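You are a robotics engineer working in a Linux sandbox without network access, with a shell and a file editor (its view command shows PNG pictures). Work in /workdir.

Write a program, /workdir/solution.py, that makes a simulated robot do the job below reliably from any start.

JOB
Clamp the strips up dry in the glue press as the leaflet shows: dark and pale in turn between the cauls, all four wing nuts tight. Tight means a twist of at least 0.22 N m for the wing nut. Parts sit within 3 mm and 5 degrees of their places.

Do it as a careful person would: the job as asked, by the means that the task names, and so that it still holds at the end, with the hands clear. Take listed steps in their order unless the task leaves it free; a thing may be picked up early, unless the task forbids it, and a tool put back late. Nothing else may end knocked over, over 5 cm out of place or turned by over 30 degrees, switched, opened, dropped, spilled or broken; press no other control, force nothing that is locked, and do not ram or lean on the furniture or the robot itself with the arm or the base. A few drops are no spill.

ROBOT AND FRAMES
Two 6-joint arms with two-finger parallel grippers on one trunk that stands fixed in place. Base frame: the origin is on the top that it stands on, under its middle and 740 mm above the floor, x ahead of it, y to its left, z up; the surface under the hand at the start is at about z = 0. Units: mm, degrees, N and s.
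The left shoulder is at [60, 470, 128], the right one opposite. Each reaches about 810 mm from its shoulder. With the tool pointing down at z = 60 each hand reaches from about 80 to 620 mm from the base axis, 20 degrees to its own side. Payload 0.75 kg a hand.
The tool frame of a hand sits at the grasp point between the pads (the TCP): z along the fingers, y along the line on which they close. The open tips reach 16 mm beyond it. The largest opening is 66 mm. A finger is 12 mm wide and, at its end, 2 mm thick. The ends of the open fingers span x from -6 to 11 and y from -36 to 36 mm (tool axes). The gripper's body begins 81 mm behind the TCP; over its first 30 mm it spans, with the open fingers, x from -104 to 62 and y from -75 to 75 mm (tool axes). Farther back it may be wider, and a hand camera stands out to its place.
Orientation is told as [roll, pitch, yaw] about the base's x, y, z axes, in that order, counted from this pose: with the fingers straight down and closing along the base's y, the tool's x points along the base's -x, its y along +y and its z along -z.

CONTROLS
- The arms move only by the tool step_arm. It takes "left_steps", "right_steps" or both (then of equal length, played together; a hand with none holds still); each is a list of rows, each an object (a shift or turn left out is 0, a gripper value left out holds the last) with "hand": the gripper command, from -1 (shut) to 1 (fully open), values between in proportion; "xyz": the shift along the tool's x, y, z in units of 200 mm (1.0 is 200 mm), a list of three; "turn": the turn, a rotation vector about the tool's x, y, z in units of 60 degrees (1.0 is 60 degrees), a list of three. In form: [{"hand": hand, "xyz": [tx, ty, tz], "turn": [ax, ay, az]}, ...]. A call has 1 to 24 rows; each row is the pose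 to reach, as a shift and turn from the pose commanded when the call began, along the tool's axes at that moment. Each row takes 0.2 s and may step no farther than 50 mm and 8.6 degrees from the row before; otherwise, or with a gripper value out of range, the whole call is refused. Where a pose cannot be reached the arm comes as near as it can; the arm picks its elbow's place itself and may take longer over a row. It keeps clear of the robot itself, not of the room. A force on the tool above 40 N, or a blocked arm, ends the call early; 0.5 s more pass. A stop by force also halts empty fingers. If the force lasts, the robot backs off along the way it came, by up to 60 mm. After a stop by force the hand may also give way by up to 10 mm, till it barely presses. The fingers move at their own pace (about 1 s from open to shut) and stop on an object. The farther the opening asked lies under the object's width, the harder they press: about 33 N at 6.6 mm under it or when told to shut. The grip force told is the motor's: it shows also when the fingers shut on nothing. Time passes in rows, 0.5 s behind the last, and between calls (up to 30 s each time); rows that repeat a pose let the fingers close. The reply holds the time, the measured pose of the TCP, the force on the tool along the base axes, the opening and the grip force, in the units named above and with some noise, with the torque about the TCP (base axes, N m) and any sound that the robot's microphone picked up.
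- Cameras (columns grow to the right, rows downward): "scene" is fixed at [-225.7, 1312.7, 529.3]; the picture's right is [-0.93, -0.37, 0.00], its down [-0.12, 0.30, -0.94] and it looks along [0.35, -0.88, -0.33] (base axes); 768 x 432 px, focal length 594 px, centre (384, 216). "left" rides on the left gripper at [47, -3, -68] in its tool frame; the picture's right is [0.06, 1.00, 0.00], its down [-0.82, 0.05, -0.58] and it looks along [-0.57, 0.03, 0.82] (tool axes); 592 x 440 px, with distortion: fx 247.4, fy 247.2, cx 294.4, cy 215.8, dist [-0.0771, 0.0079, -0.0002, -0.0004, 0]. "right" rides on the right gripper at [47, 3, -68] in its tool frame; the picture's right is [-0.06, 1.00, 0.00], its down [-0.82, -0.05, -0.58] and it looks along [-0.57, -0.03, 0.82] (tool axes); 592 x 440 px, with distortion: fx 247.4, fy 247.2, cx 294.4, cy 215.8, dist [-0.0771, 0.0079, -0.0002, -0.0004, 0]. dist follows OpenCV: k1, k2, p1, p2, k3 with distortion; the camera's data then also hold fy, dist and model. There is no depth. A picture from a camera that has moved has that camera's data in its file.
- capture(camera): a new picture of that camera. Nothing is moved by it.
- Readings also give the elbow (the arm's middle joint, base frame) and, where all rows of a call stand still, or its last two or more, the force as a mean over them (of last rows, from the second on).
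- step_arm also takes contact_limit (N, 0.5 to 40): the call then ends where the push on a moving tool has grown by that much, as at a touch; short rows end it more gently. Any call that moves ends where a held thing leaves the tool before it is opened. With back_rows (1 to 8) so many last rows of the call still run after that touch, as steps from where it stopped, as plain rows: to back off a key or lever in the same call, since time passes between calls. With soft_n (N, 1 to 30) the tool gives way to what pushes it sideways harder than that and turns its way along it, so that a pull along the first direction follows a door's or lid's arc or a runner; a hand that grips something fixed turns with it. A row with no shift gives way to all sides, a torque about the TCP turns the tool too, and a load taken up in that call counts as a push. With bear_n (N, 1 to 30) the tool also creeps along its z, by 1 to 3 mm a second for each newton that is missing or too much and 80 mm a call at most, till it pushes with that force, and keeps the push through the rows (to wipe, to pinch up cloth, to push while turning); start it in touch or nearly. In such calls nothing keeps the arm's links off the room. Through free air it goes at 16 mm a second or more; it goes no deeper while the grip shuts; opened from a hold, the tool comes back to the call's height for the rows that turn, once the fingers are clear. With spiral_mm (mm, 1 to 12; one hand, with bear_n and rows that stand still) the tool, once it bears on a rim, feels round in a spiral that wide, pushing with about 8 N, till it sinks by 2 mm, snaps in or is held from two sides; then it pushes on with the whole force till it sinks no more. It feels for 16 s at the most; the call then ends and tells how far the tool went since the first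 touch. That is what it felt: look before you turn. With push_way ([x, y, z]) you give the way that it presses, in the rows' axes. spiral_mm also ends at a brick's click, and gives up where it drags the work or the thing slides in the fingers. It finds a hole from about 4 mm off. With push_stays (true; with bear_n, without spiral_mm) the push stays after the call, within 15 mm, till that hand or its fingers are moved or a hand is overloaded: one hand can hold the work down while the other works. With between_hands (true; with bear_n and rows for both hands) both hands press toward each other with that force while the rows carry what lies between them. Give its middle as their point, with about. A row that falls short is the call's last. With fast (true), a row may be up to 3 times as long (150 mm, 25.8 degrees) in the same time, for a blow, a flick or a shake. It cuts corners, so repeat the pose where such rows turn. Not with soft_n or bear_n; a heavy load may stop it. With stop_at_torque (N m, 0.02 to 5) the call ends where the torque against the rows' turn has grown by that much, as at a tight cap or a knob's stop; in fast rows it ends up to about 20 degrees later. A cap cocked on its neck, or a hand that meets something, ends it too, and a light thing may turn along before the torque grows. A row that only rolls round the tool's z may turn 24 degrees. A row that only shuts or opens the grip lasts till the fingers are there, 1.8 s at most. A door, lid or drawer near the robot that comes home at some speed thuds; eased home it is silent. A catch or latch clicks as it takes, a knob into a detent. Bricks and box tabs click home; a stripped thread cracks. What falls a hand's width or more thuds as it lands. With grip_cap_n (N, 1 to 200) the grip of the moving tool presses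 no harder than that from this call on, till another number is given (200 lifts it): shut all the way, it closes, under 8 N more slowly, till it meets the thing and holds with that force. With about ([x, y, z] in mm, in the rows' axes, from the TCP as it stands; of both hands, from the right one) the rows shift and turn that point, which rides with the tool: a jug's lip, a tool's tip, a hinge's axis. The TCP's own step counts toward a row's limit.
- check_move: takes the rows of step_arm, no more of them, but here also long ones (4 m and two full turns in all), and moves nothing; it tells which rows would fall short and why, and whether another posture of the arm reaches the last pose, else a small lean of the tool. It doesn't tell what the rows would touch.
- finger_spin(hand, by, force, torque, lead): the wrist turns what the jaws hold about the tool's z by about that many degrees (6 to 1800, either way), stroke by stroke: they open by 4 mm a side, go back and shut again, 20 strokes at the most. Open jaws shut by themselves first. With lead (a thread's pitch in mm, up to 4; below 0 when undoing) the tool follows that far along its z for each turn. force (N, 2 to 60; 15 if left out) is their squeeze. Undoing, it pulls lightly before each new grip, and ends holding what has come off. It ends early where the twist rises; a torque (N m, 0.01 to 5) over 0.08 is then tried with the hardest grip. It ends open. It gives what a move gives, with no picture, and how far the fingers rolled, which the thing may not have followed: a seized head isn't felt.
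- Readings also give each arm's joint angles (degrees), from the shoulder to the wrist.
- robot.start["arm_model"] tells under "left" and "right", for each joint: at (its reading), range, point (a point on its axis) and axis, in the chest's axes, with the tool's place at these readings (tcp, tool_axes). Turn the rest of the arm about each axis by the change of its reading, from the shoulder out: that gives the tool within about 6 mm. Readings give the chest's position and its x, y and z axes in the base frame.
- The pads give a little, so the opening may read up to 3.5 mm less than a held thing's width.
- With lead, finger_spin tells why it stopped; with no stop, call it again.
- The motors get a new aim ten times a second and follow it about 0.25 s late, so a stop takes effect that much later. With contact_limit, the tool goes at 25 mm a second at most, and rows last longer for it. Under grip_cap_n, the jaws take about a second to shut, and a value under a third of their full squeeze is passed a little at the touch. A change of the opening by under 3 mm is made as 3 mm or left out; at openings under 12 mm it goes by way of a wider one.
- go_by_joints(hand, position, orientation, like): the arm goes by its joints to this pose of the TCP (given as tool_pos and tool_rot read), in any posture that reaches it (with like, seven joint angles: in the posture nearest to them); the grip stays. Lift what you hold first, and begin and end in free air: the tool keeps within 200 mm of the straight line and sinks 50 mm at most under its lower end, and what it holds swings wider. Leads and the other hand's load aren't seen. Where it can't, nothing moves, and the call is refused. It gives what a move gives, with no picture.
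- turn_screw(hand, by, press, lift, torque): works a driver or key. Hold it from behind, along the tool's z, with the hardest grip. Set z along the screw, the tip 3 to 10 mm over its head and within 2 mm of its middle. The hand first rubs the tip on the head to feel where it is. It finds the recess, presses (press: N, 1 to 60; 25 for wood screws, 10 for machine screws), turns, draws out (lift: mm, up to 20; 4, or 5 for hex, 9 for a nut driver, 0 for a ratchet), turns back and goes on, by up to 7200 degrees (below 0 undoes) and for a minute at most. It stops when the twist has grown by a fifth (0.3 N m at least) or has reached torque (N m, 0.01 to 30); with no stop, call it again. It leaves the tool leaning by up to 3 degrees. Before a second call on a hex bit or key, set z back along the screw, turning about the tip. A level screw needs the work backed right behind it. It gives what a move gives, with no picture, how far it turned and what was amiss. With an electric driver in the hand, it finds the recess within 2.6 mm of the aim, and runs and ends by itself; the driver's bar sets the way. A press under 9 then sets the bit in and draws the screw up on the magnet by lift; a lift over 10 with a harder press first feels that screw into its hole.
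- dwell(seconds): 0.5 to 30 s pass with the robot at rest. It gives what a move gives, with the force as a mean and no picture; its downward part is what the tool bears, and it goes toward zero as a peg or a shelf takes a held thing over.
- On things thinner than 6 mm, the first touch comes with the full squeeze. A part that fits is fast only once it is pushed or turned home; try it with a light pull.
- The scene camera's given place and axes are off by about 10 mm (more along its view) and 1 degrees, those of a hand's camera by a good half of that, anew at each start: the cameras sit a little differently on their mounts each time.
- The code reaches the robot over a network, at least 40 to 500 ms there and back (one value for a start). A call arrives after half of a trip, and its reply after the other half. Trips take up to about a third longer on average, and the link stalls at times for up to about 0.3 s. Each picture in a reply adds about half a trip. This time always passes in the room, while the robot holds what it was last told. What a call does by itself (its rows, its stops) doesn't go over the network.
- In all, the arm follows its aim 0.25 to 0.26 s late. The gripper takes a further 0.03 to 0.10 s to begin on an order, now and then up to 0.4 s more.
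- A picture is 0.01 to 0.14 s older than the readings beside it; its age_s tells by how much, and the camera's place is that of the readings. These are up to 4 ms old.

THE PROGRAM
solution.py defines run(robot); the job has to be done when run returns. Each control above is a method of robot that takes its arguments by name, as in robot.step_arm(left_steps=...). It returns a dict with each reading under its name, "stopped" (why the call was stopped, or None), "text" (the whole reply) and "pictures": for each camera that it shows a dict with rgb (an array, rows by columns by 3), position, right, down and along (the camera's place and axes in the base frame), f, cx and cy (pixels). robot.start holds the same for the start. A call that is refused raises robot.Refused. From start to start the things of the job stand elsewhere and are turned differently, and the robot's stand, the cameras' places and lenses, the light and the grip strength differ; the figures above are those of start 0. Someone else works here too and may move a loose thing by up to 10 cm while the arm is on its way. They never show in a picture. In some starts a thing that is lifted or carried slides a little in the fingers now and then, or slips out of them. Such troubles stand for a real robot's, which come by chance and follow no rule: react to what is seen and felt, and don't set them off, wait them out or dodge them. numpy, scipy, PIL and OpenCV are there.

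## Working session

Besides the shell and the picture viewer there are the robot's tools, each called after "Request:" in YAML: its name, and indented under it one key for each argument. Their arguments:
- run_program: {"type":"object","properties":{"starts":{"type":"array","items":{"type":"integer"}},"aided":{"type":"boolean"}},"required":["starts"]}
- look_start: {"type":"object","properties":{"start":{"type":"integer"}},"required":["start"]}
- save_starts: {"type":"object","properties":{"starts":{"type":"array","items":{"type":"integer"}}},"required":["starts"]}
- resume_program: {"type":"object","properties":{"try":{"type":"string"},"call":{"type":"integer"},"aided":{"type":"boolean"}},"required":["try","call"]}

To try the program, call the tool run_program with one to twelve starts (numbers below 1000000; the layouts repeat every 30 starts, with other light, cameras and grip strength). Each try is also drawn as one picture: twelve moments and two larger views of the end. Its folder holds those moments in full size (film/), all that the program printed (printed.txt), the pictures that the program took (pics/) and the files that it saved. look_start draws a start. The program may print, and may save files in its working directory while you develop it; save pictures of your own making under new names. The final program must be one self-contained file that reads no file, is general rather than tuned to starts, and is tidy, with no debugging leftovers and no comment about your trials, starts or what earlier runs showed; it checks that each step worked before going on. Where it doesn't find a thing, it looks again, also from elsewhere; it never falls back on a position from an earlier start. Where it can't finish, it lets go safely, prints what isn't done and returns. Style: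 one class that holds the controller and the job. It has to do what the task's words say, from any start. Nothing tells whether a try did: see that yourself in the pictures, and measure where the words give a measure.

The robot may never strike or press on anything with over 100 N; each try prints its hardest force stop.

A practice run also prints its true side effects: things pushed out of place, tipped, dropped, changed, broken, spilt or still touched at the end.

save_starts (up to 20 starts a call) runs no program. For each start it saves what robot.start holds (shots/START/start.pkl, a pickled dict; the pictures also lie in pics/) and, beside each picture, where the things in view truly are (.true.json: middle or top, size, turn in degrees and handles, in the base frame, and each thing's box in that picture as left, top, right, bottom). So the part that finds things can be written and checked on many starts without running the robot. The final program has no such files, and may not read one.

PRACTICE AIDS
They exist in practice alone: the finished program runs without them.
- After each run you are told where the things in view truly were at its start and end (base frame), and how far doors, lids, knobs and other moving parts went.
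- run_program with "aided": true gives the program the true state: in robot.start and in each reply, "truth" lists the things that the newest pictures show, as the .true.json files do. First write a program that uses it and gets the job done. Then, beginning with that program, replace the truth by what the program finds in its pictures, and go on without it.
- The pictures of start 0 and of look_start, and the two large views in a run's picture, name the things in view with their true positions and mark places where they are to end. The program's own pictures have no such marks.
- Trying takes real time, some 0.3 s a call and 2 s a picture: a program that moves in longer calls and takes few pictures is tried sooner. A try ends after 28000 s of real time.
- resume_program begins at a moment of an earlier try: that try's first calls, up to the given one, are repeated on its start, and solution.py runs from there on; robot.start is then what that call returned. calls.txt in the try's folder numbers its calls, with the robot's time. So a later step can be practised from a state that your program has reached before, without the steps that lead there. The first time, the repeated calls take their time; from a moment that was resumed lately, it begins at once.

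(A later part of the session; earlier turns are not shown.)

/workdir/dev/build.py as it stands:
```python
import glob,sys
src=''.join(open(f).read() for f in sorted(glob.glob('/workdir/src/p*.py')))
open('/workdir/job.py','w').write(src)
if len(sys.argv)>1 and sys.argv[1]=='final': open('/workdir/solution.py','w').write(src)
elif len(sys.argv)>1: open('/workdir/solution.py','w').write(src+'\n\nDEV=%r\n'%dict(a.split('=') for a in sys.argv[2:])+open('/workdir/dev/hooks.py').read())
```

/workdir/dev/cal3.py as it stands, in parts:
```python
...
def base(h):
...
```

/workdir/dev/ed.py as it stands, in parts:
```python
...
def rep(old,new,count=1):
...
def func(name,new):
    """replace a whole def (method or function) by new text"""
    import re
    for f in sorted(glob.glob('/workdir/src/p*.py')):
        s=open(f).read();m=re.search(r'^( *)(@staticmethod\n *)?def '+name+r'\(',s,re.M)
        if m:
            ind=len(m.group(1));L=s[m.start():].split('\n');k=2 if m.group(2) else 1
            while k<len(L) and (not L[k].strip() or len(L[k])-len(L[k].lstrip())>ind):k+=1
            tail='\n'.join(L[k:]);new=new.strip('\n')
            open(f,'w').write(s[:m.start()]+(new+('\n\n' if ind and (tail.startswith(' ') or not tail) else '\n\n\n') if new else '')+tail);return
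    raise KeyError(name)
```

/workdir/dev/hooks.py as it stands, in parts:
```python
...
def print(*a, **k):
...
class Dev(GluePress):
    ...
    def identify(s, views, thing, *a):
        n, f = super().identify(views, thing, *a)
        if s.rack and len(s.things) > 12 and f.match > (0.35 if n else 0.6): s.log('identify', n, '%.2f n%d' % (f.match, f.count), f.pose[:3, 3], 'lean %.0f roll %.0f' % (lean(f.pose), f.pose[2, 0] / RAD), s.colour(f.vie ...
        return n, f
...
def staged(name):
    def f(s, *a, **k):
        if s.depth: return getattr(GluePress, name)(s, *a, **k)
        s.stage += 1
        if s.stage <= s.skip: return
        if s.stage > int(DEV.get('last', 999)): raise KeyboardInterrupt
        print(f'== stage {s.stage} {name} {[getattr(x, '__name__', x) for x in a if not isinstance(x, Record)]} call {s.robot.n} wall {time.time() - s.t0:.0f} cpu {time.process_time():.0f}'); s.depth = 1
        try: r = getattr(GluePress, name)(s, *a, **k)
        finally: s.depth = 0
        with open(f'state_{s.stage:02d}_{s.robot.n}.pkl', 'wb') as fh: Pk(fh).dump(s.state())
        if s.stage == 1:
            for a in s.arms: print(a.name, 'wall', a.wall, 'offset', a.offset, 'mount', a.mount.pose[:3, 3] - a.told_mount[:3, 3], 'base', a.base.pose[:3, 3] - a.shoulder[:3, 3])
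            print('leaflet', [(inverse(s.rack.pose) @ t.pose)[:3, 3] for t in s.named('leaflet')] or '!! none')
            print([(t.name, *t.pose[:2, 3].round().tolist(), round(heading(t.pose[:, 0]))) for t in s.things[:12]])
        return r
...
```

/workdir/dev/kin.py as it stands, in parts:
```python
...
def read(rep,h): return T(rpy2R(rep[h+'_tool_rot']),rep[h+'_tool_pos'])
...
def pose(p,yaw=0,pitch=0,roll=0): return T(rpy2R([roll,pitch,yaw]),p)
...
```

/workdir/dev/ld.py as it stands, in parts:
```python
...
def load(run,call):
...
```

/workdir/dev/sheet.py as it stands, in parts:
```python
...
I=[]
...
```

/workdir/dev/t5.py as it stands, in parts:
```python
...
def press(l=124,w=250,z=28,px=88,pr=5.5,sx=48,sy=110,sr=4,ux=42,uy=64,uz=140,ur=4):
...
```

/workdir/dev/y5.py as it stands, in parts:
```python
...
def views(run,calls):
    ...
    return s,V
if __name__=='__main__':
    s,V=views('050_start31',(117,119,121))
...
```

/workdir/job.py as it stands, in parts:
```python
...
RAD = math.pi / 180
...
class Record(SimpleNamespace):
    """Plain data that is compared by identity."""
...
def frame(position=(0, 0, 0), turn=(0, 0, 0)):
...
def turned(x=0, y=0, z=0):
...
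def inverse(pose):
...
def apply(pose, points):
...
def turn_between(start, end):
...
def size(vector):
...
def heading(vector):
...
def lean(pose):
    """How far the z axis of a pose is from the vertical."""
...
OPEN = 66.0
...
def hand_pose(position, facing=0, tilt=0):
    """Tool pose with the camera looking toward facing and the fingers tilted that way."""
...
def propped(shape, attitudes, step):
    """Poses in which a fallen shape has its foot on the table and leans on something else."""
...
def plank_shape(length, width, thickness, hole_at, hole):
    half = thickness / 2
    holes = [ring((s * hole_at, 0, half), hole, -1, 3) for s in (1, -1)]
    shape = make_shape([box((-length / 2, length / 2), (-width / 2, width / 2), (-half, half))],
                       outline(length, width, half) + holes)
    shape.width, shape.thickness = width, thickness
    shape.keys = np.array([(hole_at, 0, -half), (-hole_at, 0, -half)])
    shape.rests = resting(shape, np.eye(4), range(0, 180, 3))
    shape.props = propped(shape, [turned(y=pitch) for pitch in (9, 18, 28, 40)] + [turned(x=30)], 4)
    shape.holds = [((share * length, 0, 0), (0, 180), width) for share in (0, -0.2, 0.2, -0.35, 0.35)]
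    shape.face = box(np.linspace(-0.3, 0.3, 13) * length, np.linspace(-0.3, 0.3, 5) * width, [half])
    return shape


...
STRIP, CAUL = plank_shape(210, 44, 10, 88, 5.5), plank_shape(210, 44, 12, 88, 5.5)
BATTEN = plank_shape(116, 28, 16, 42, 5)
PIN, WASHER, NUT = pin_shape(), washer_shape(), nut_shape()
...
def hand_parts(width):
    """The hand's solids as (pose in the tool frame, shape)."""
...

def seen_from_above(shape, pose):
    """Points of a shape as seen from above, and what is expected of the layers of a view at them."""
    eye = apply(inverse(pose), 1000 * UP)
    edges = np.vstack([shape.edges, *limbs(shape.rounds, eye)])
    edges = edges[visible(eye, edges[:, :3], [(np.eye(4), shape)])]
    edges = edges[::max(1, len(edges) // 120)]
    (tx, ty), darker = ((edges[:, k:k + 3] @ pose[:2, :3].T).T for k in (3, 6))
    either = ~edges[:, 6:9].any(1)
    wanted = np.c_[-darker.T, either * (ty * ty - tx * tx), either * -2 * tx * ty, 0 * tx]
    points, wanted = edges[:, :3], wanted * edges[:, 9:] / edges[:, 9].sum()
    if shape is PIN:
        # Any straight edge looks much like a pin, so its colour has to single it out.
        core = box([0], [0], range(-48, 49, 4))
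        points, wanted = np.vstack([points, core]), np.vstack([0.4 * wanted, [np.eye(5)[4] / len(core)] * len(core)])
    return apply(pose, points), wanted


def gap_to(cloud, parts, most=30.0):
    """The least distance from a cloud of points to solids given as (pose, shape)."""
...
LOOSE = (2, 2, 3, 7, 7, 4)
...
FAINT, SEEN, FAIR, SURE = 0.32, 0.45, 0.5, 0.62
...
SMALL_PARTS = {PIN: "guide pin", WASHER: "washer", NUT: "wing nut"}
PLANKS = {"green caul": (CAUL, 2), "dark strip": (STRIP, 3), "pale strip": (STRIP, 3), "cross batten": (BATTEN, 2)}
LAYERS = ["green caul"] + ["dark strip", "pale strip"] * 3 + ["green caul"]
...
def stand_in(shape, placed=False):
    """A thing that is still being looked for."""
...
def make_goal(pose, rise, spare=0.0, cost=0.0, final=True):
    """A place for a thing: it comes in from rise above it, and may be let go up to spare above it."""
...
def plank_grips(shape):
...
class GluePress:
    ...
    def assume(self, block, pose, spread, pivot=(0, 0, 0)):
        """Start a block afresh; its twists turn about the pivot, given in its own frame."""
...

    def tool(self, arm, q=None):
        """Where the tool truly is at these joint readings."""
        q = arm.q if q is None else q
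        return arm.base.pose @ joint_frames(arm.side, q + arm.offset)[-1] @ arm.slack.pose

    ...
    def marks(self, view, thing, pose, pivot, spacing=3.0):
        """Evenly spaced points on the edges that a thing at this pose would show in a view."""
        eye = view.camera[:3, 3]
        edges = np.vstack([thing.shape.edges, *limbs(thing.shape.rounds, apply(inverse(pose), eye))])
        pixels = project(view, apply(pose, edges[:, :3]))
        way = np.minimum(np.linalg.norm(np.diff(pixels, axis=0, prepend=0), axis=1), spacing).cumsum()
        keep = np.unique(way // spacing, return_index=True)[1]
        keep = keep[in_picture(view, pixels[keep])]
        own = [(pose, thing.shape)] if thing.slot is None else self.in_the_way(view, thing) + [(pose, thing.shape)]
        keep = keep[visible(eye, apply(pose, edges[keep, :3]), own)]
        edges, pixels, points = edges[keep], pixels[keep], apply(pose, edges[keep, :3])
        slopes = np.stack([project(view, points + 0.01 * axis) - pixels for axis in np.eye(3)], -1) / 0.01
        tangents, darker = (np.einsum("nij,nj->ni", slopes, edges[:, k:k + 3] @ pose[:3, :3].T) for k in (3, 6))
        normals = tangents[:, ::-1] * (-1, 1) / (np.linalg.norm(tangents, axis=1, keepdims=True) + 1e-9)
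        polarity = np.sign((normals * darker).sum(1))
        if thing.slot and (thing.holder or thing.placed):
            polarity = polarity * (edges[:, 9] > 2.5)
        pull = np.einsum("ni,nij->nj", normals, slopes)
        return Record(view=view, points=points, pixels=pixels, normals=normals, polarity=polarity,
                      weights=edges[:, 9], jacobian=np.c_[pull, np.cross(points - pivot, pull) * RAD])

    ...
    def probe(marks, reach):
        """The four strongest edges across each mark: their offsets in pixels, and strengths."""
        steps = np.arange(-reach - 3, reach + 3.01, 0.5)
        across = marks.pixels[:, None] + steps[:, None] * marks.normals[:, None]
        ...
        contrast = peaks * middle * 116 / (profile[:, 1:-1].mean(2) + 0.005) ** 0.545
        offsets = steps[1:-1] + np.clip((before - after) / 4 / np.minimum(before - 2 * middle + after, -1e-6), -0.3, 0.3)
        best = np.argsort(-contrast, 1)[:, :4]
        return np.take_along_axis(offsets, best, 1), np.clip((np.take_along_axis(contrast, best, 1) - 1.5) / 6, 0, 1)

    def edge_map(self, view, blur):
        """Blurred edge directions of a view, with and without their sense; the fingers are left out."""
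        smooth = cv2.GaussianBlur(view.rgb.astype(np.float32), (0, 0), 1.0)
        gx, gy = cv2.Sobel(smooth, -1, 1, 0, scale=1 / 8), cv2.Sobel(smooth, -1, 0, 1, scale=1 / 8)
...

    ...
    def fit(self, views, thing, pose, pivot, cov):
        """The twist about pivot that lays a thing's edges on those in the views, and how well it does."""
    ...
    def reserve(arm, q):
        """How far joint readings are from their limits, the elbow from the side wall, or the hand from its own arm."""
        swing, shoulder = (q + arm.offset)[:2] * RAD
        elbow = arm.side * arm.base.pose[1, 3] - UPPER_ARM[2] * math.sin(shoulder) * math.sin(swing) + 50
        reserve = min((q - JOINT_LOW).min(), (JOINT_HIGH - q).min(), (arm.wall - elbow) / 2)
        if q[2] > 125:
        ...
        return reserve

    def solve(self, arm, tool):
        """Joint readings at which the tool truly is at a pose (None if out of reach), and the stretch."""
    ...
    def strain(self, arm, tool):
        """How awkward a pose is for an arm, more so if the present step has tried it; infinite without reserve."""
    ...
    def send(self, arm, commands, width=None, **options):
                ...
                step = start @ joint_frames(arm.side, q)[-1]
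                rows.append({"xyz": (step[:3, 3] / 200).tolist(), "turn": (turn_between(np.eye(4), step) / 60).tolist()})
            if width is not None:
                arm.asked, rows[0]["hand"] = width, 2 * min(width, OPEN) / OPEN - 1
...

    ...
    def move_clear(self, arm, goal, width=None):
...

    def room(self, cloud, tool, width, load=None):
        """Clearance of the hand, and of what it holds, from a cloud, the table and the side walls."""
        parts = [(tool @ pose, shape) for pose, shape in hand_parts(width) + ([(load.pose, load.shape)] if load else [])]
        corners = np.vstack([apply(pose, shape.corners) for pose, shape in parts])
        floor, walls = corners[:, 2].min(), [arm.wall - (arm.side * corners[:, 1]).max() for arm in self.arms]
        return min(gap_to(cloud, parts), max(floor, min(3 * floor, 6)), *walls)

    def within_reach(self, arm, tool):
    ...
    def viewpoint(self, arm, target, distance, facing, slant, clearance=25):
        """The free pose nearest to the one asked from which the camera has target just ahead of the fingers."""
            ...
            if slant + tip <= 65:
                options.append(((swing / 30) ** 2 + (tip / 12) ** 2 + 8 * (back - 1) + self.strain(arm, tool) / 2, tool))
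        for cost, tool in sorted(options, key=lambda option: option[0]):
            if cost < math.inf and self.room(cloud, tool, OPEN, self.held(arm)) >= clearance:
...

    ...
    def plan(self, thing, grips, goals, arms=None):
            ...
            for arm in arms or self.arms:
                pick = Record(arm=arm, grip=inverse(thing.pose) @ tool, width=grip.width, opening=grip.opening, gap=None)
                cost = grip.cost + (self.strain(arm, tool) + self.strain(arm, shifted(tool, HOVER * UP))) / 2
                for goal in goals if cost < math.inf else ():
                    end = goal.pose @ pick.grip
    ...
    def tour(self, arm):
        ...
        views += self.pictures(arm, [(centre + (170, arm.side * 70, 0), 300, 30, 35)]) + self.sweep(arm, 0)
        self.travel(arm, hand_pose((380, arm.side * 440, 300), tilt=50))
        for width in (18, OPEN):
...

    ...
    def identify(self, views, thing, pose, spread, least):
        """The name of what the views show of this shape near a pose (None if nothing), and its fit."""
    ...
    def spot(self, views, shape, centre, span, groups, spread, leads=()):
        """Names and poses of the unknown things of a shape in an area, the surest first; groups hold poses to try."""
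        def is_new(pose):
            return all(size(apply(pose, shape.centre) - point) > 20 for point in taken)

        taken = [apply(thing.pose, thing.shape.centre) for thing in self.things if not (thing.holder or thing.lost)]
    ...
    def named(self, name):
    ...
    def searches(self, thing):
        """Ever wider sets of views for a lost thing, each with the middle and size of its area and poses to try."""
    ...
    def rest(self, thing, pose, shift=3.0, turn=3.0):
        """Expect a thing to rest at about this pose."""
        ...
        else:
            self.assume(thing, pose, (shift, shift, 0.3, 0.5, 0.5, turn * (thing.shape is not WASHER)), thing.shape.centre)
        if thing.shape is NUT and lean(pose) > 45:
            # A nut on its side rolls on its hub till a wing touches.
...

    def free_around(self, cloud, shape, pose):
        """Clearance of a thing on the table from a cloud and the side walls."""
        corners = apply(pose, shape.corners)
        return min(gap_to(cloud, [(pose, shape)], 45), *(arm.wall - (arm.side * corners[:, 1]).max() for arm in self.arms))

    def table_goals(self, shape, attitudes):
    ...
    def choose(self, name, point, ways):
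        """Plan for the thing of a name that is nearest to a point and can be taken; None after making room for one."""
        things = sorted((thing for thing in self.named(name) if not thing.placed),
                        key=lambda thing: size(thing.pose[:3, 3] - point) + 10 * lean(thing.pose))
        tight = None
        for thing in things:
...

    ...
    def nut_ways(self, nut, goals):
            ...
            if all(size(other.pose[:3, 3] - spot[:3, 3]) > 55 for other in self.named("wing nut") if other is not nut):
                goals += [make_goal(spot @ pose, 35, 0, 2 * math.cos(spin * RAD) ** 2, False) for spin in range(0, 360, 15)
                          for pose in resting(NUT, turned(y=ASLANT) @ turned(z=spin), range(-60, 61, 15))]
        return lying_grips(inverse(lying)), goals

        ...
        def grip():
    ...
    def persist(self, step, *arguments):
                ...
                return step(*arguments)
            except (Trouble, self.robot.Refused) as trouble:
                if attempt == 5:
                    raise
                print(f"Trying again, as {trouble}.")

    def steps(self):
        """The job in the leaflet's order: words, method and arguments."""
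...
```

View /workdir/v/m.png

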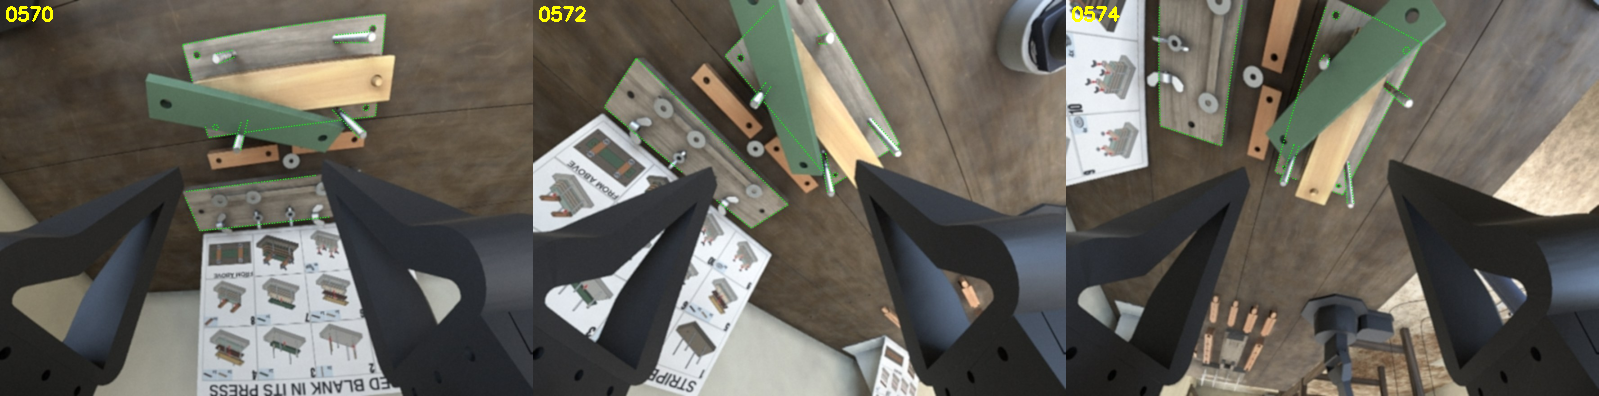

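```bash
cd /workdir/dev; cat > e1.py <<'EOF'
exec(open('ed.py').read())
rep('''    edges = edges[::max(1, len(edges) // 120)]
''','''    edges = edges[::max(1, len(edges) // 120)]
    edges[:, 6:9] *= (edges[:, 9:] > 2.5) | (not raised(shape, pose))
''')
rep('''def seen_from_above(shape, pose):''','''def raised(shape, pose):
    """Whether this is a plank that is off the table, so that what lies round it may be brighter than itself."""
    return shape in (STRIP, CAUL, BATTEN) and pose[2, 3] > 12


def seen_from_above(shape, pose):''')
rep('''        if thing.slot and (thing.holder or thing.placed):
''','''        if thing.slot and (thing.holder or thing.placed or raised(thing.shape, pose)):
''')
rep('''            return all(size(apply(pose, shape.centre) - point) > 20 for point in taken)
''','''            return all(size((apply(pose, shape.centre) - point) * (1, 1, 1 if small else 2.5)) > 20 for point in taken)
''')
rep('''    shape.props = propped(shape, [turned(y=pitch) for pitch in (9, 18, 28, 40)] + [turned(x=30)], 4)
''','''    shape.props = propped(shape, [turned(y=pitch) @ turned(x=roll) for pitch, roll in
                                  ((9, 0), (18, 0), (28, 0), (40, 0), (0, 25), (11, 22), (11, -22))], 4)
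''')
EOF
python3 e1.py; cat > y8.py <<'EOF'
exec(open('y5.py').read().split("if __name__")[0])
def test(run,calls,name):
    s,V=views(run,calls); thing=next(t for t in s.named(name) if t.lost)
    s.pictures=lambda arm,shots: V if len(shots)==3 else []
    s.make_sure=lambda fit,shape: s.identify(fit.views,stand_in(shape),fit.pose,LOOSE,FAIR)
    old=s.identify
    def idf(*a):
        n,f=old(*a)
        if f.match>.45: print('   ',n,'%.2f n%d'%(f.match,f.count),f.pose[:3,3],'lean %.0f head %.0f'%(lean(f.pose),heading(f.pose[:,0])),f.pose[2,:2]/RAD,'from',a[2][:3,3])
        return n,f
    s.identify=idf; t=time.process_time()
    for v,*area in s.searches(thing):
        if v:
            for n,p in s.spot(v,thing.shape,*area,LOOSE):
                print('FOUND',n,p[:3,3],lean(p))
                if n==name: s.rest(thing,p); break
            break
    print('cpu',time.process_time()-t); return s,thing
if __name__=='__main__':
  for a in (('054_start32',(570,572,574),'green caul'),('054_start38',(263,265,267),'dark strip')):
    s,t=test(*a)
    if t.lost: continue
    for arm in s.arms: arm.tried=[]
    seat=frame((0,0,106),(0,0,90)); t0=time.process_time()
    try:
        p=s.choose(t.name,t.pose[:3,3],lambda pl:(plank_grips(t.shape),[make_goal(s.press.pose@seat@sp,44) for sp in (turned(),turned(z=180))])); print('plan',p.thing is t,p.cost,p.gap,p.goal.final,lean(t.pose@p.grip),time.process_time()-t0)
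    except Exception as e: print(repr(e))
EOF
python3 y8.py
```

```text
    None 0.56 n532 [ 305.78 -150.16  101.47] lean 9 head 66 [-8.07  2.67] from [ 304.86 -154.01  106.  ]
    green caul 0.74 n529 [ 307.1  -148.1   106.74] lean 26 head 66 [-9.89 23.07] from [ 304.86 -154.01  104.74]
FOUND green caul [ 307.1  -148.1   106.74] 25.98439281466621
cpu 30.47644784
plan True 1.9883959678571455 6.506803270204541 True 25.984392814666244 0.29911170999999825
    dark strip 0.83 n451 [271.29 157.88  16.41] lean 3 head 164 [0.02 3.35] from [271.3  158.83  16.  ]
    None 0.48 n415 [286.8   14.07  39.45] lean 9 head 88 [-5.92  6.25] from [288.8   16.33  45.  ]
    None 0.46 n465 [292.81 151.78  17.3 ] lean 4 head 164 [-0.66  4.27] from [293.8  151.33  23.  ]
    None 0.54 n157 [204.94  14.2   24.67] lean 19 head 90 [  0.86 -18.74] from [203.8   16.33  23.  ]
    dark strip 0.80 n448 [271.26 158.85  16.7 ] lean 12 head -16 [ 0.65 12.  ] from [268.8  158.83  24.83]
    None 0.60 n315 [284.82  13.87  30.18] lean 21 head 89 [-0.36 20.59] from [286.3   16.33  31.83]
    None 0.47 n467 [292.32 151.96  17.21] lean 4 head 164 [-1.03  3.98] from [291.3  153.83  21.36]
    None 0.50 n432 [244.33  15.88  48.84] lean 15 head 89 [-15.01   2.12] from [243.8   13.83  49.36]
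    None 0.49 n290 [203.15  14.44  33.51] lean 36 head -90 [ 3.54 33.78] from [201.3   16.33  31.83]
FOUND dark strip [271.29 157.88  16.41] 3.3557856934805446
cpu 26.954248627000002
plan True 2.897502010718707 3.466426644684609 True 6.037572284970368 0.6015385170000016
```

```bash
cd /workdir/dev; sed -n '396,402p' ../runs/054_start38/calls.txt | cut -c1-400; grep "^40[0-2]" ../runs/054_start38/moves.txt; python3 sheet.py 054_start38 3 0.9 396-404; ls ../runs/054_start38/*.pkl; grep -n "^   \[39[0-9]\]\|^   \[40[0-9]\]" ../runs/054_start38/log.txt | cut -c1-200
```

```text
396 1051.5 s capture
397 1055.9 s step_arm
398 1056.2 s capture
399 1059.3 s step_arm
400 1060.3 s step_arm
401 1062.7 s step_arm
402 1065.1 s step_arm
401.000 -1.000 12.000 1.000 19.082 -34.848 107.925 2.899 109.192 39.702 18.936 -32.994 100.768 2.783 114.479 39.245 19.476 -33.301 100.269 0.610 114.135 41.017 19.676 -33.299 99.023 0.718 114.179 40.717 1.000 1.000 -1.000 1.000 1.000 -1.000 2.661 -4.771 3.781
402.000 -1.000 40.000 1.000 19.476 -33.301 100.269 0.610 114.135 41.017 -0.237 -17.329 98.324 6.600 99.917 -0.419 -0.109 -17.410 98.235 6.178 100.037 -0.034 -0.437 -17.409 96.988 6.776 99.753 -0.719 -1.000 1.000 -1.000 1.000 -1.000 -1.000 -0.377 -0.861 0.836
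../runs/054_start38/state_01_65.pkl
../runs/054_start38/state_01_83.pkl
../runs/054_start38/state_02_123.pkl
../runs/054_start38/state_02_142.pkl
../runs/054_start38/state_03_189.pkl
../runs/054_start38/state_03_204.pkl
../runs/054_start38/state_04_242.pkl
../runs/054_start38/state_04_258.pkl
../runs/054_start38/state_04_331.pkl
../runs/054_start38/state_04_399.pkl
../runs/054_start38/state_04_472.pkl
../runs/054_start38/state_04_545.pkl
140:   [399] !! stopped in row 9 (right hand): the arm was blocked (upper arm on something outside); the commanded pose is now | []
142:   [399] recover
143:   [401] find_again dark strip [273.8   96.34 190.3 ]
144:   [408] identify green caul 0.63 n389 [243.89  -6.78  39.63] lean 4 roll 3 [113. 146. 127.]
145:   [408] identify dark strip 0.78 n450 [270.93 157.52  17.88] lean 9 roll -0 [118.  92.  79.]
```

```bash
cd /workdir/dev; cat > y9.py <<'EOF'
import numpy as np,glob
R=[]
for f in sorted(glob.glob('/workdir/runs/*/moves.txt')):
    try: M=np.array([[float(x) for x in l.split()] for l in open(f) if len(l.split())==37])
    except Exception as e: continue
    if not len(M): continue
    for m in M:
        q=m[16:22]; s,w=np.radians(q[1]),np.radians(q[0])
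        R.append((m[1],60+300*np.sin(s)*np.cos(w),470-300*np.sin(s)*np.sin(w),q[0],q[1],f.split('/')[3],m[0]))
for side in (1,-1):
    r=sorted([x for x in R if x[0]==side],key=lambda x:x[1]); print(side,len(r))
    seen=set()
    for x in r[:400]:
        k=(round(x[2]/15))
        if k not in seen: seen.add(k); print('  x %.0f y %.0f q1 %.0f q2 %.0f'%x[1:5],x[5],x[6])
    r=sorted([x for x in R if x[0]==side],key=lambda x:-x[2])
    for x in r[:6]: print(' Y x %.0f y %.0f q1 %.0f q2 %.0f'%x[1:5],x[5],x[6])
EOF
python3 y9.py; grep -h "blocked" ../runs/*/log.txt ../runs/*/printed.txt | sort | uniq -c | cut -c1-200; grep -l "blocked" ../runs/*/log.txt
```

```text
1 7965
  x -117 y 500 q1 10 q2 -37 046_start16 32.0
  x -116 y 503 q1 11 q2 -37 041_start5 32.0
  x -114 y 363 q1 -32 q2 -43 034_start6 1651.0
  x -105 y 378 q1 -29 q2 -39 034_start6 1349.0
  x -99 y 444 q1 -9 q2 -33 034_start6 1238.0
  x -87 y 529 q1 22 q2 -32 054_start38 374.0
  x -87 y 543 q1 26 q2 -33 007_start0 27.0
  x -73 y 572 q1 38 q2 -34 054_start32 621.0
  x -63 y 586 q1 43 q2 -34 050_start34 662.0
  x -52 y 462 q1 -4 q2 -22 041_start10 354.0
  x -47 y 473 q1 2 q2 -21 040_start1 988.0
  x -41 y 555 q1 40 q2 -26 044_start11 423.0
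  x -39 y 600 q1 53 q2 -33 041_start8 253.0
 Y x -36 y 600 q1 54 q2 -33 041_start8 247.0
 Y x -39 y 600 q1 53 q2 -33 041_start8 253.0
 Y x -36 y 600 q1 53 q2 -33 041_start8 259.0
 Y x -36 y 598 q1 53 q2 -32 041_start8 265.0
 Y x -36 y 597 q1 53 q2 -32 041_start8 271.0
 Y x -36 y 595 q1 52 q2 -32 041_start8 241.0
-1 10438
  x -140 y 524 q1 15 q2 -44 040_start4 252.0
  x -119 y 501 q1 10 q2 -37 050_start43 65.0
  x -115 y 509 q1 12 q2 -37 041_start5 63.0
  x -113 y 540 q1 22 q2 -38 050_start31 308.0
  x -99 y 549 q1 26 q2 -36 034_start6 1558.0
  x -67 y 479 q1 4 q2 -25 054_start38 467.0
  x -54 y 465 q1 -2 q2 -22 054_start38 461.0
  x -32 y 614 q1 58 q2 -35 025_start11 44.0
 Y x -32 y 614 q1 58 q2 -35 025_start11 44.0
 Y x 10 y 611 q1 71 q2 -30 025_start7 44.0
 Y x -29 y 600 q1 56 q2 -32 023_start2 46.0
 Y x -29 y 599 q1 55 q2 -32 028_start2 46.0
 Y x -3 y 574 q1 59 q2 -24 028_start1 44.0
 Y x -2 y 574 q1 59 q2 -24 023_start1 44.0
      2    [101] !! stopped in row 6 (right hand): the arm was blocked (hand on something outside); the commanded pose is now the  | []
      2    [105] !! stopped in row 6 (right hand): the arm was blocked (hand on something outside); the commanded pose is now the  | []
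      2    [109] !! stopped in row 6 (right hand): the arm was blocked (hand on something outside); the commanded pose is now the  | []
      2    [113] !! stopped in row 6 (right hand): the arm was blocked (hand on something outside); the commanded pose is now the  | []
      2    [1680] !! stopped in row 9 (right hand): the arm was blocked (upper arm on something outside); the commanded pose is now | []
      2    [399] !! stopped in row 9 (right hand): the arm was blocked (upper arm on something outside); the commanded pose is now | []
      2    [92] !! stopped in row 8 (right hand): the arm was blocked (hand on something outside); the commanded pose is now the  | []
      2    [97] !! stopped in row 6 (right hand): the arm was blocked (hand on something outside); the commanded pose is now the  | []
      2 Not done, as the right arm was stopped: stopped in row 6 (right hand): the arm was blocked (hand on something outside); the commanded pose is now the measured one: guide pins, stack of cauls a
      6 Trying again, as the right arm was stopped: stopped in row 6 (right hand): the arm was blocked (hand on something outside); the commanded pose is now the measured one.
      2 Trying again, as the right arm was stopped: stopped in row 8 (right hand): the arm was blocked (hand on something outside); the commanded pose is now the measured one.
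../runs/028_start3/log.txt
../runs/034_start6/log.txt
../runs/054_start38/log.txt
```

View /workdir/runs/054_start38/film.png

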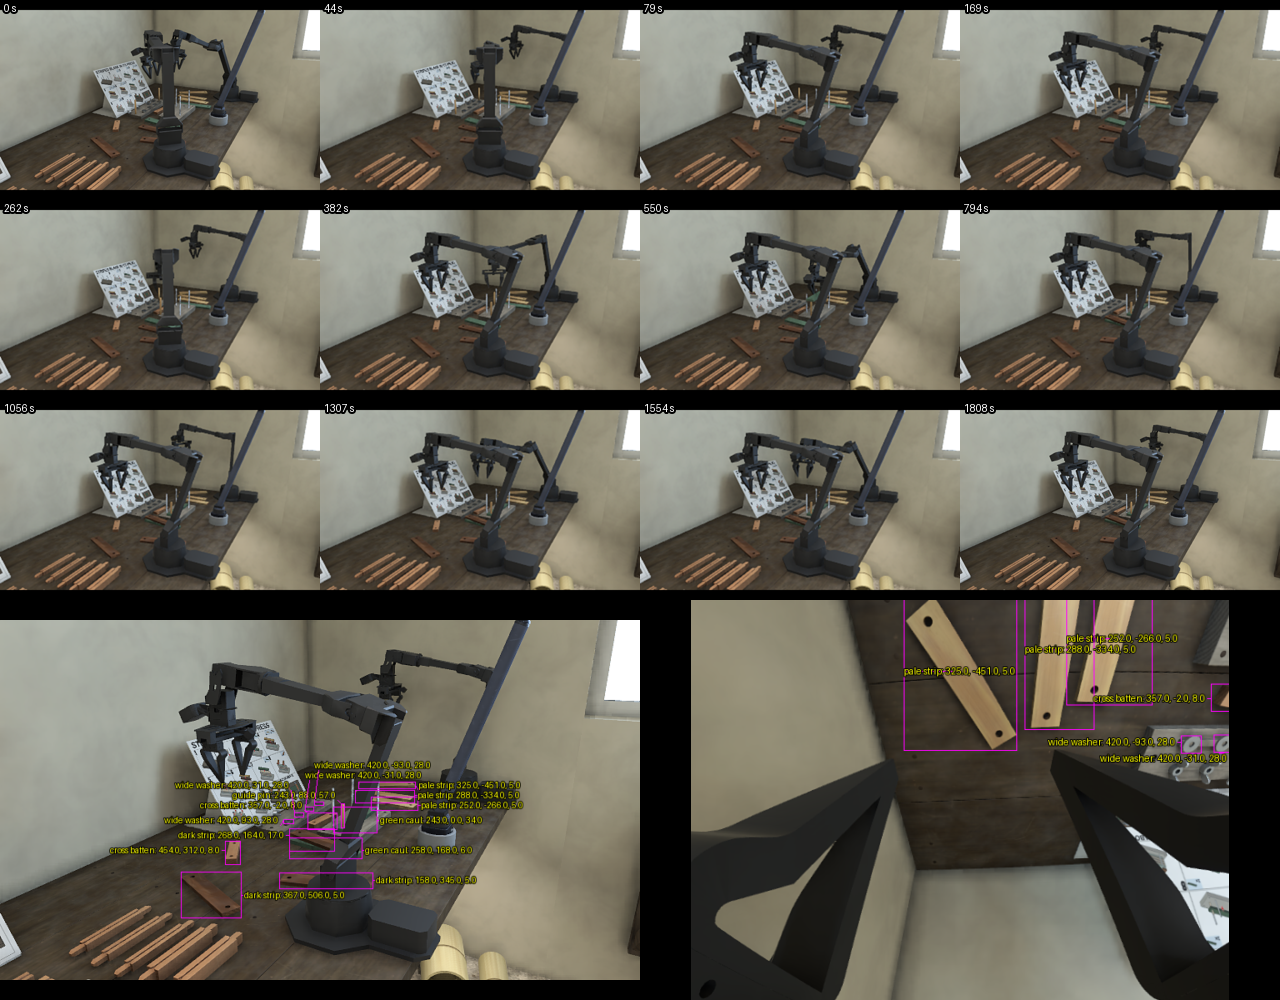

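```bash
cd /workdir/dev; cat > y9.py <<'EOF'
exec(open('ld.py').read())
s,v=load('054_start38',398); arm=s.arms[1]; print(arm.wall,arm.offset,arm.base.pose[:3,3],arm.q,arm.tried)
class Stop(Exception): pass
def send(arm,commands,*a,**k):
    for q in commands:
        sw,sh=(q+arm.offset)[:2]*RAD; print(q,'elbow x %.0f y %.0f'%(60+300*np.sin(sh)*np.cos(sw),-arm.base.pose[1,3]-300*np.sin(sh)*np.sin(sw)),'res %.1f'%s.reserve(arm,q))
    raise Stop
s.send=send
for shift in (30,-30):
  for x,y,f in ((440,-380,0),(240,-380,0)):
    print(shift,x)
    tool=s.viewpoint(arm,np.array((x+shift,y+shift,0.)),370,f+shift,10)[1]; print(s.solve(arm,tool))
    if x==240 and shift==-30:
        try: s.move_clear(arm,tool,OPEN)
        except Stop: pass
EOF
python3 y9.py; grep -B2 -A2 "^16[78][0-9]" ../runs/034_start6/moves.txt | cut -c1-260 | tail -8; grep "wall" ../runs/034_start6/log.txt | grep offset
```

```text
597.0 [ 1.34  0.56  0.23 -5.97 -1.01  1.62] [  56.59 -468.88  129.39] [  8.64  -0.17  77.39   8.24 104.93  38.85] []
30 440
(array([ 13.99,  14.  ,  58.63,   6.25, 110.05, -16.22]), 554.5213124394866)
30 240
(array([ 27.03, -23.01, 100.05,   6.81, 105.51,  -3.07]), 432.31435433622255)
-30 440
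(array([  8.97,  -0.41,  77.83,   8.05, 104.91,  39.15]), 506.0224306303331)
-30 240
(array([ 21.14, -36.7 , 109.26,   8.14, 109.66,  36.51]), 396.837679387806)
[  9.7   -3.47  79.12   8.33 105.29  38.47] elbow x 45 y 472 res 16.7
[ 11.96  -9.91  84.87   8.31 106.14  38.05] elbow x 13 y 480 res 15.9
[ 14.25 -16.48  90.73   8.29 107.    37.62] elbow x -19 y 491 res 15.0
[ 16.59 -23.18  96.7    8.27 107.89  37.18] elbow x -50 y 504 res 14.1
[ 18.98 -30.01 102.78   8.25 108.79  36.74] elbow x -78 y 520 res 13.2
[ 20.59 -34.64 106.9    8.24 109.4   36.44] elbow x -96 y 532 res 7.7
[ 21.41 -36.97 108.98   8.23 109.71  36.28] elbow x -104 y 538 res 4.6
[ 21.41 -36.97 108.98   8.23 109.71  36.28] elbow x -104 y 538 res 4.6
[ 21.41 -36.97 108.98   8.23 109.71  36.28] elbow x -104 y 538 res 4.6
1670.000 1.000 40.000 1.000 43.055 21.279 65.845 12.173 76.107 -42.336 1.774 -18.265 99.132 0.724 95.411 0.389 1.619 -18.040 99.050 0.690 95.487 0.285 1.690 -18.973 98.749 0.561 95.366 0.782 -1.000 -1.000 1.000 -1.000 1.000 1.000 0.572 0.798 -0.594
1671.000 -1.000 40.000 1.000 4.306 -17.530 97.889 -1.535 97.417 2.906 12.713 4.280 81.991 -19.110 106.713 127.892 12.729 4.145 82.100 -19.245 106.715 127.792 12.749 4.117 80.783 -19.364 106.924 128.066 1.000 1.000 -1.000 -1.000 1.000 1.000 -0.532 -0.455 0.441
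1674.000 -1.000 40.000 1.000 12.786 4.034 82.141 -19.194 106.745 127.781 -0.996 -21.308 98.230 -3.184 101.953 -62.815 -0.804 -21.099 97.846 -3.187 102.063 -62.651 -1.297 -21.872 97.903 -2.984 101.813 -63.189 -1.000 -1.000 1.000 1.000 -1.000 -1.000 1.162 0.747 
1676.000 -1.000 40.000 1.000 -0.703 -21.027 97.735 -3.166 102.077 -62.587 40.888 -7.556 85.354 -1.893 102.045 -20.672 41.265 -7.842 85.491 -2.180 101.773 -20.595 41.037 -7.693 84.070 -1.738 101.852 -20.404 1.000 1.000 -1.000 1.000 -1.000 1.000 -0.825 0.657 0.8
1678.000 -1.000 40.000 1.000 41.317 -7.786 85.392 -2.178 101.825 -20.549 11.821 -1.975 79.122 0.017 102.336 40.710 12.118 -2.169 79.084 -0.081 102.229 40.797 11.544 -2.071 77.793 0.168 102.225 40.982 -1.000 1.000 -1.000 1.000 -1.000 1.000 -0.404 1.355 1.315
1682.000 -1.000 12.000 1.000 27.588 -34.832 107.839 0.201 106.880 57.047 27.592 -32.964 100.680 0.254 112.169 57.195 27.502 -32.948 99.362 0.341 112.001 57.026 27.702 -32.946 98.116 0.421 112.045 57.326 1.000 1.000 -1.000 1.000 1.000 1.000 2.291 1.202 6.223
1683.000 1.000 40.000 1.000 1.619 -18.040 99.050 0.690 95.487 0.285 1.809 -18.270 99.038 0.709 95.491 0.437 1.913 -18.309 99.319 0.478 95.586 0.458 2.056 -19.007 98.695 0.575 95.450 0.795 1.000 -1.000 1.000 -1.000 1.000 1.000 -1.167 0.374 -1.269
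1684.000 -1.000 40.000 1.000 27.502 -32.948 99.362 0.341 112.001 57.026 3.120 -17.284 98.025 -1.359 97.200 1.725 3.201 -17.099 97.846 -1.706 96.710 1.900 2.920 -17.366 96.677 -1.500 97.007 1.425 -1.000 1.000 -1.000 -1.000 -1.000 -1.000 2.711 -0.707 0.080
```

```bash
cd /workdir/dev; cat > e1.py <<'EOF'
exec(open('ed.py').read())
rep("math.sin(shoulder) * math.sin(swing) + 50\n","math.sin(shoulder) * math.sin(swing) + 66\n")
rep("hand_pose((380, arm.side * 440, 300), tilt=50)","hand_pose((380, arm.side * 455, 300), tilt=50)")
rep('''        things = sorted((thing for thing in self.named(name) if not thing.placed),
                        key=lambda thing: size(thing.pose[:3, 3] - point) + 10 * lean(thing.pose))
''','''        things = sorted((thing for thing in self.named(name) if not thing.placed), key=lambda thing: (
            not raised(thing.shape, thing.pose), size(thing.pose[:3, 3] - point) + 10 * lean(thing.pose)))
''')
rep('''        offsets = steps[1:-1] + np.clip((before - after) / 4 / np.minimum(before - 2 * middle + after, -1e-6), -0.3, 0.3)
''','''        bend = np.minimum(before - 2 * middle + after, -1e-6)
        offsets = steps[1:-1] + np.clip((before - after) / 4 / bend, -0.3, 0.3)
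''')
rep('''                rows.append({"xyz": (step[:3, 3] / 200).tolist(), "turn": (turn_between(np.eye(4), step) / 60).tolist()})
''','''                turn = turn_between(np.eye(4), step)
                rows.append({"xyz": (step[:3, 3] / 200).tolist(), "turn": (turn / 60).tolist()})
''')
rep('''        parts = [(tool @ pose, shape) for pose, shape in hand_parts(width) + ([(load.pose, load.shape)] if load else [])]
''','''        parts = hand_parts(width) + ([(load.pose, load.shape)] if load else [])
        parts = [(tool @ pose, shape) for pose, shape in parts]
''')
rep('''                options.append(((swing / 30) ** 2 + (tip / 12) ** 2 + 8 * (back - 1) + self.strain(arm, tool) / 2, tool))
''','''                cost = (swing / 30) ** 2 + (tip / 12) ** 2 + 8 * (back - 1) + self.strain(arm, tool) / 2
                options.append((cost, tool))
''')
rep('''                pick = Record(arm=arm, grip=inverse(thing.pose) @ tool, width=grip.width, opening=grip.opening, gap=None)
''','''                pick = Record(arm=arm, grip=inverse(thing.pose) @ tool, width=grip.width, opening=grip.opening,
                              gap=None)
''')
rep('''            self.assume(thing, pose, (shift, shift, 0.3, 0.5, 0.5, turn * (thing.shape is not WASHER)), thing.shape.centre)
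''','''            spread = (shift, shift, 0.3, 0.5, 0.5, 0 if thing.shape is WASHER else turn)
            self.assume(thing, pose, spread, thing.shape.centre)
''')
rep('''        corners = apply(pose, shape.corners)
        return min(gap_to(cloud, [(pose, shape)], 45), *(arm.wall - (arm.side * corners[:, 1]).max() for arm in self.arms))
''','''        return min(gap_to(cloud, [(pose, shape)], 45), self.wall_gap(apply(pose, shape.corners)))
''')
rep('''        floor, walls = corners[:, 2].min(), [arm.wall - (arm.side * corners[:, 1]).max() for arm in self.arms]
        return min(gap_to(cloud, parts), max(floor, min(3 * floor, 6)), *walls)
''','''        floor = corners[:, 2].min()
        return min(gap_to(cloud, parts), max(floor, min(3 * floor, 6)), self.wall_gap(corners))
''')
rep('''    def room(self, cloud, tool, width, load=None):''','''    def wall_gap(self, points):
        return min(arm.wall - (arm.side * points[:, 1]).max() for arm in self.arms)

    def room(self, cloud, tool, width, load=None):''')
rep('''                goals += [make_goal(spot @ pose, 35, 0, 2 * math.cos(spin * RAD) ** 2, False) for spin in range(0, 360, 15)
''','''                goals += [make_goal(spot @ pose, 35, 0, 2 * math.cos(spin * RAD) ** 2, False)
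                          for spin in range(0, 360, 15)
''')
rep('''    def edge_map(self, view, blur):
        """Blurred edge directions of a view, with and without their sense; the fingers are left out."""
''','''    @staticmethod
    def edge_map(view, blur):
        """Blurred edge directions of a view, with and without their sense."""
''')
rep('''    def tool(self, arm, q=None):''','''    @staticmethod
    def tool(arm, q=None):''')
rep('''        except (Trouble, self.robot.Refused) as trouble:
            print(f"Not done, as {trouble}: {', '.join(dict.fromkeys(step[0] for step in steps))}.")
''','''        except Exception as trouble:  # Whatever went wrong, the hands have to be emptied and cleared.
            print(f"Not done, as {trouble}: {', '.join(dict.fromkeys(step[0] for step in steps))}.")
''')
s=open('hooks.py').read()
s=s.replace("        try: r = getattr(GluePress, name)(s, *a, **k)\n        finally","        try: r = getattr(GluePress, name)(s, *a, **k)\n        except Trouble: raise\n        except Exception: print(traceback.format_exc()[-2500:]); print('>>', traceback.format_exc()[-200:]); raise\n        finally")
open('hooks.py','w').write(s)
EOF
python3 e1.py; python3 build.py; python3 lint.py; grep -n "except Trouble: raise" hooks.py; python3 build.py dev
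```

```text
unused def run
1945 lines
132:        except Trouble: raise
```

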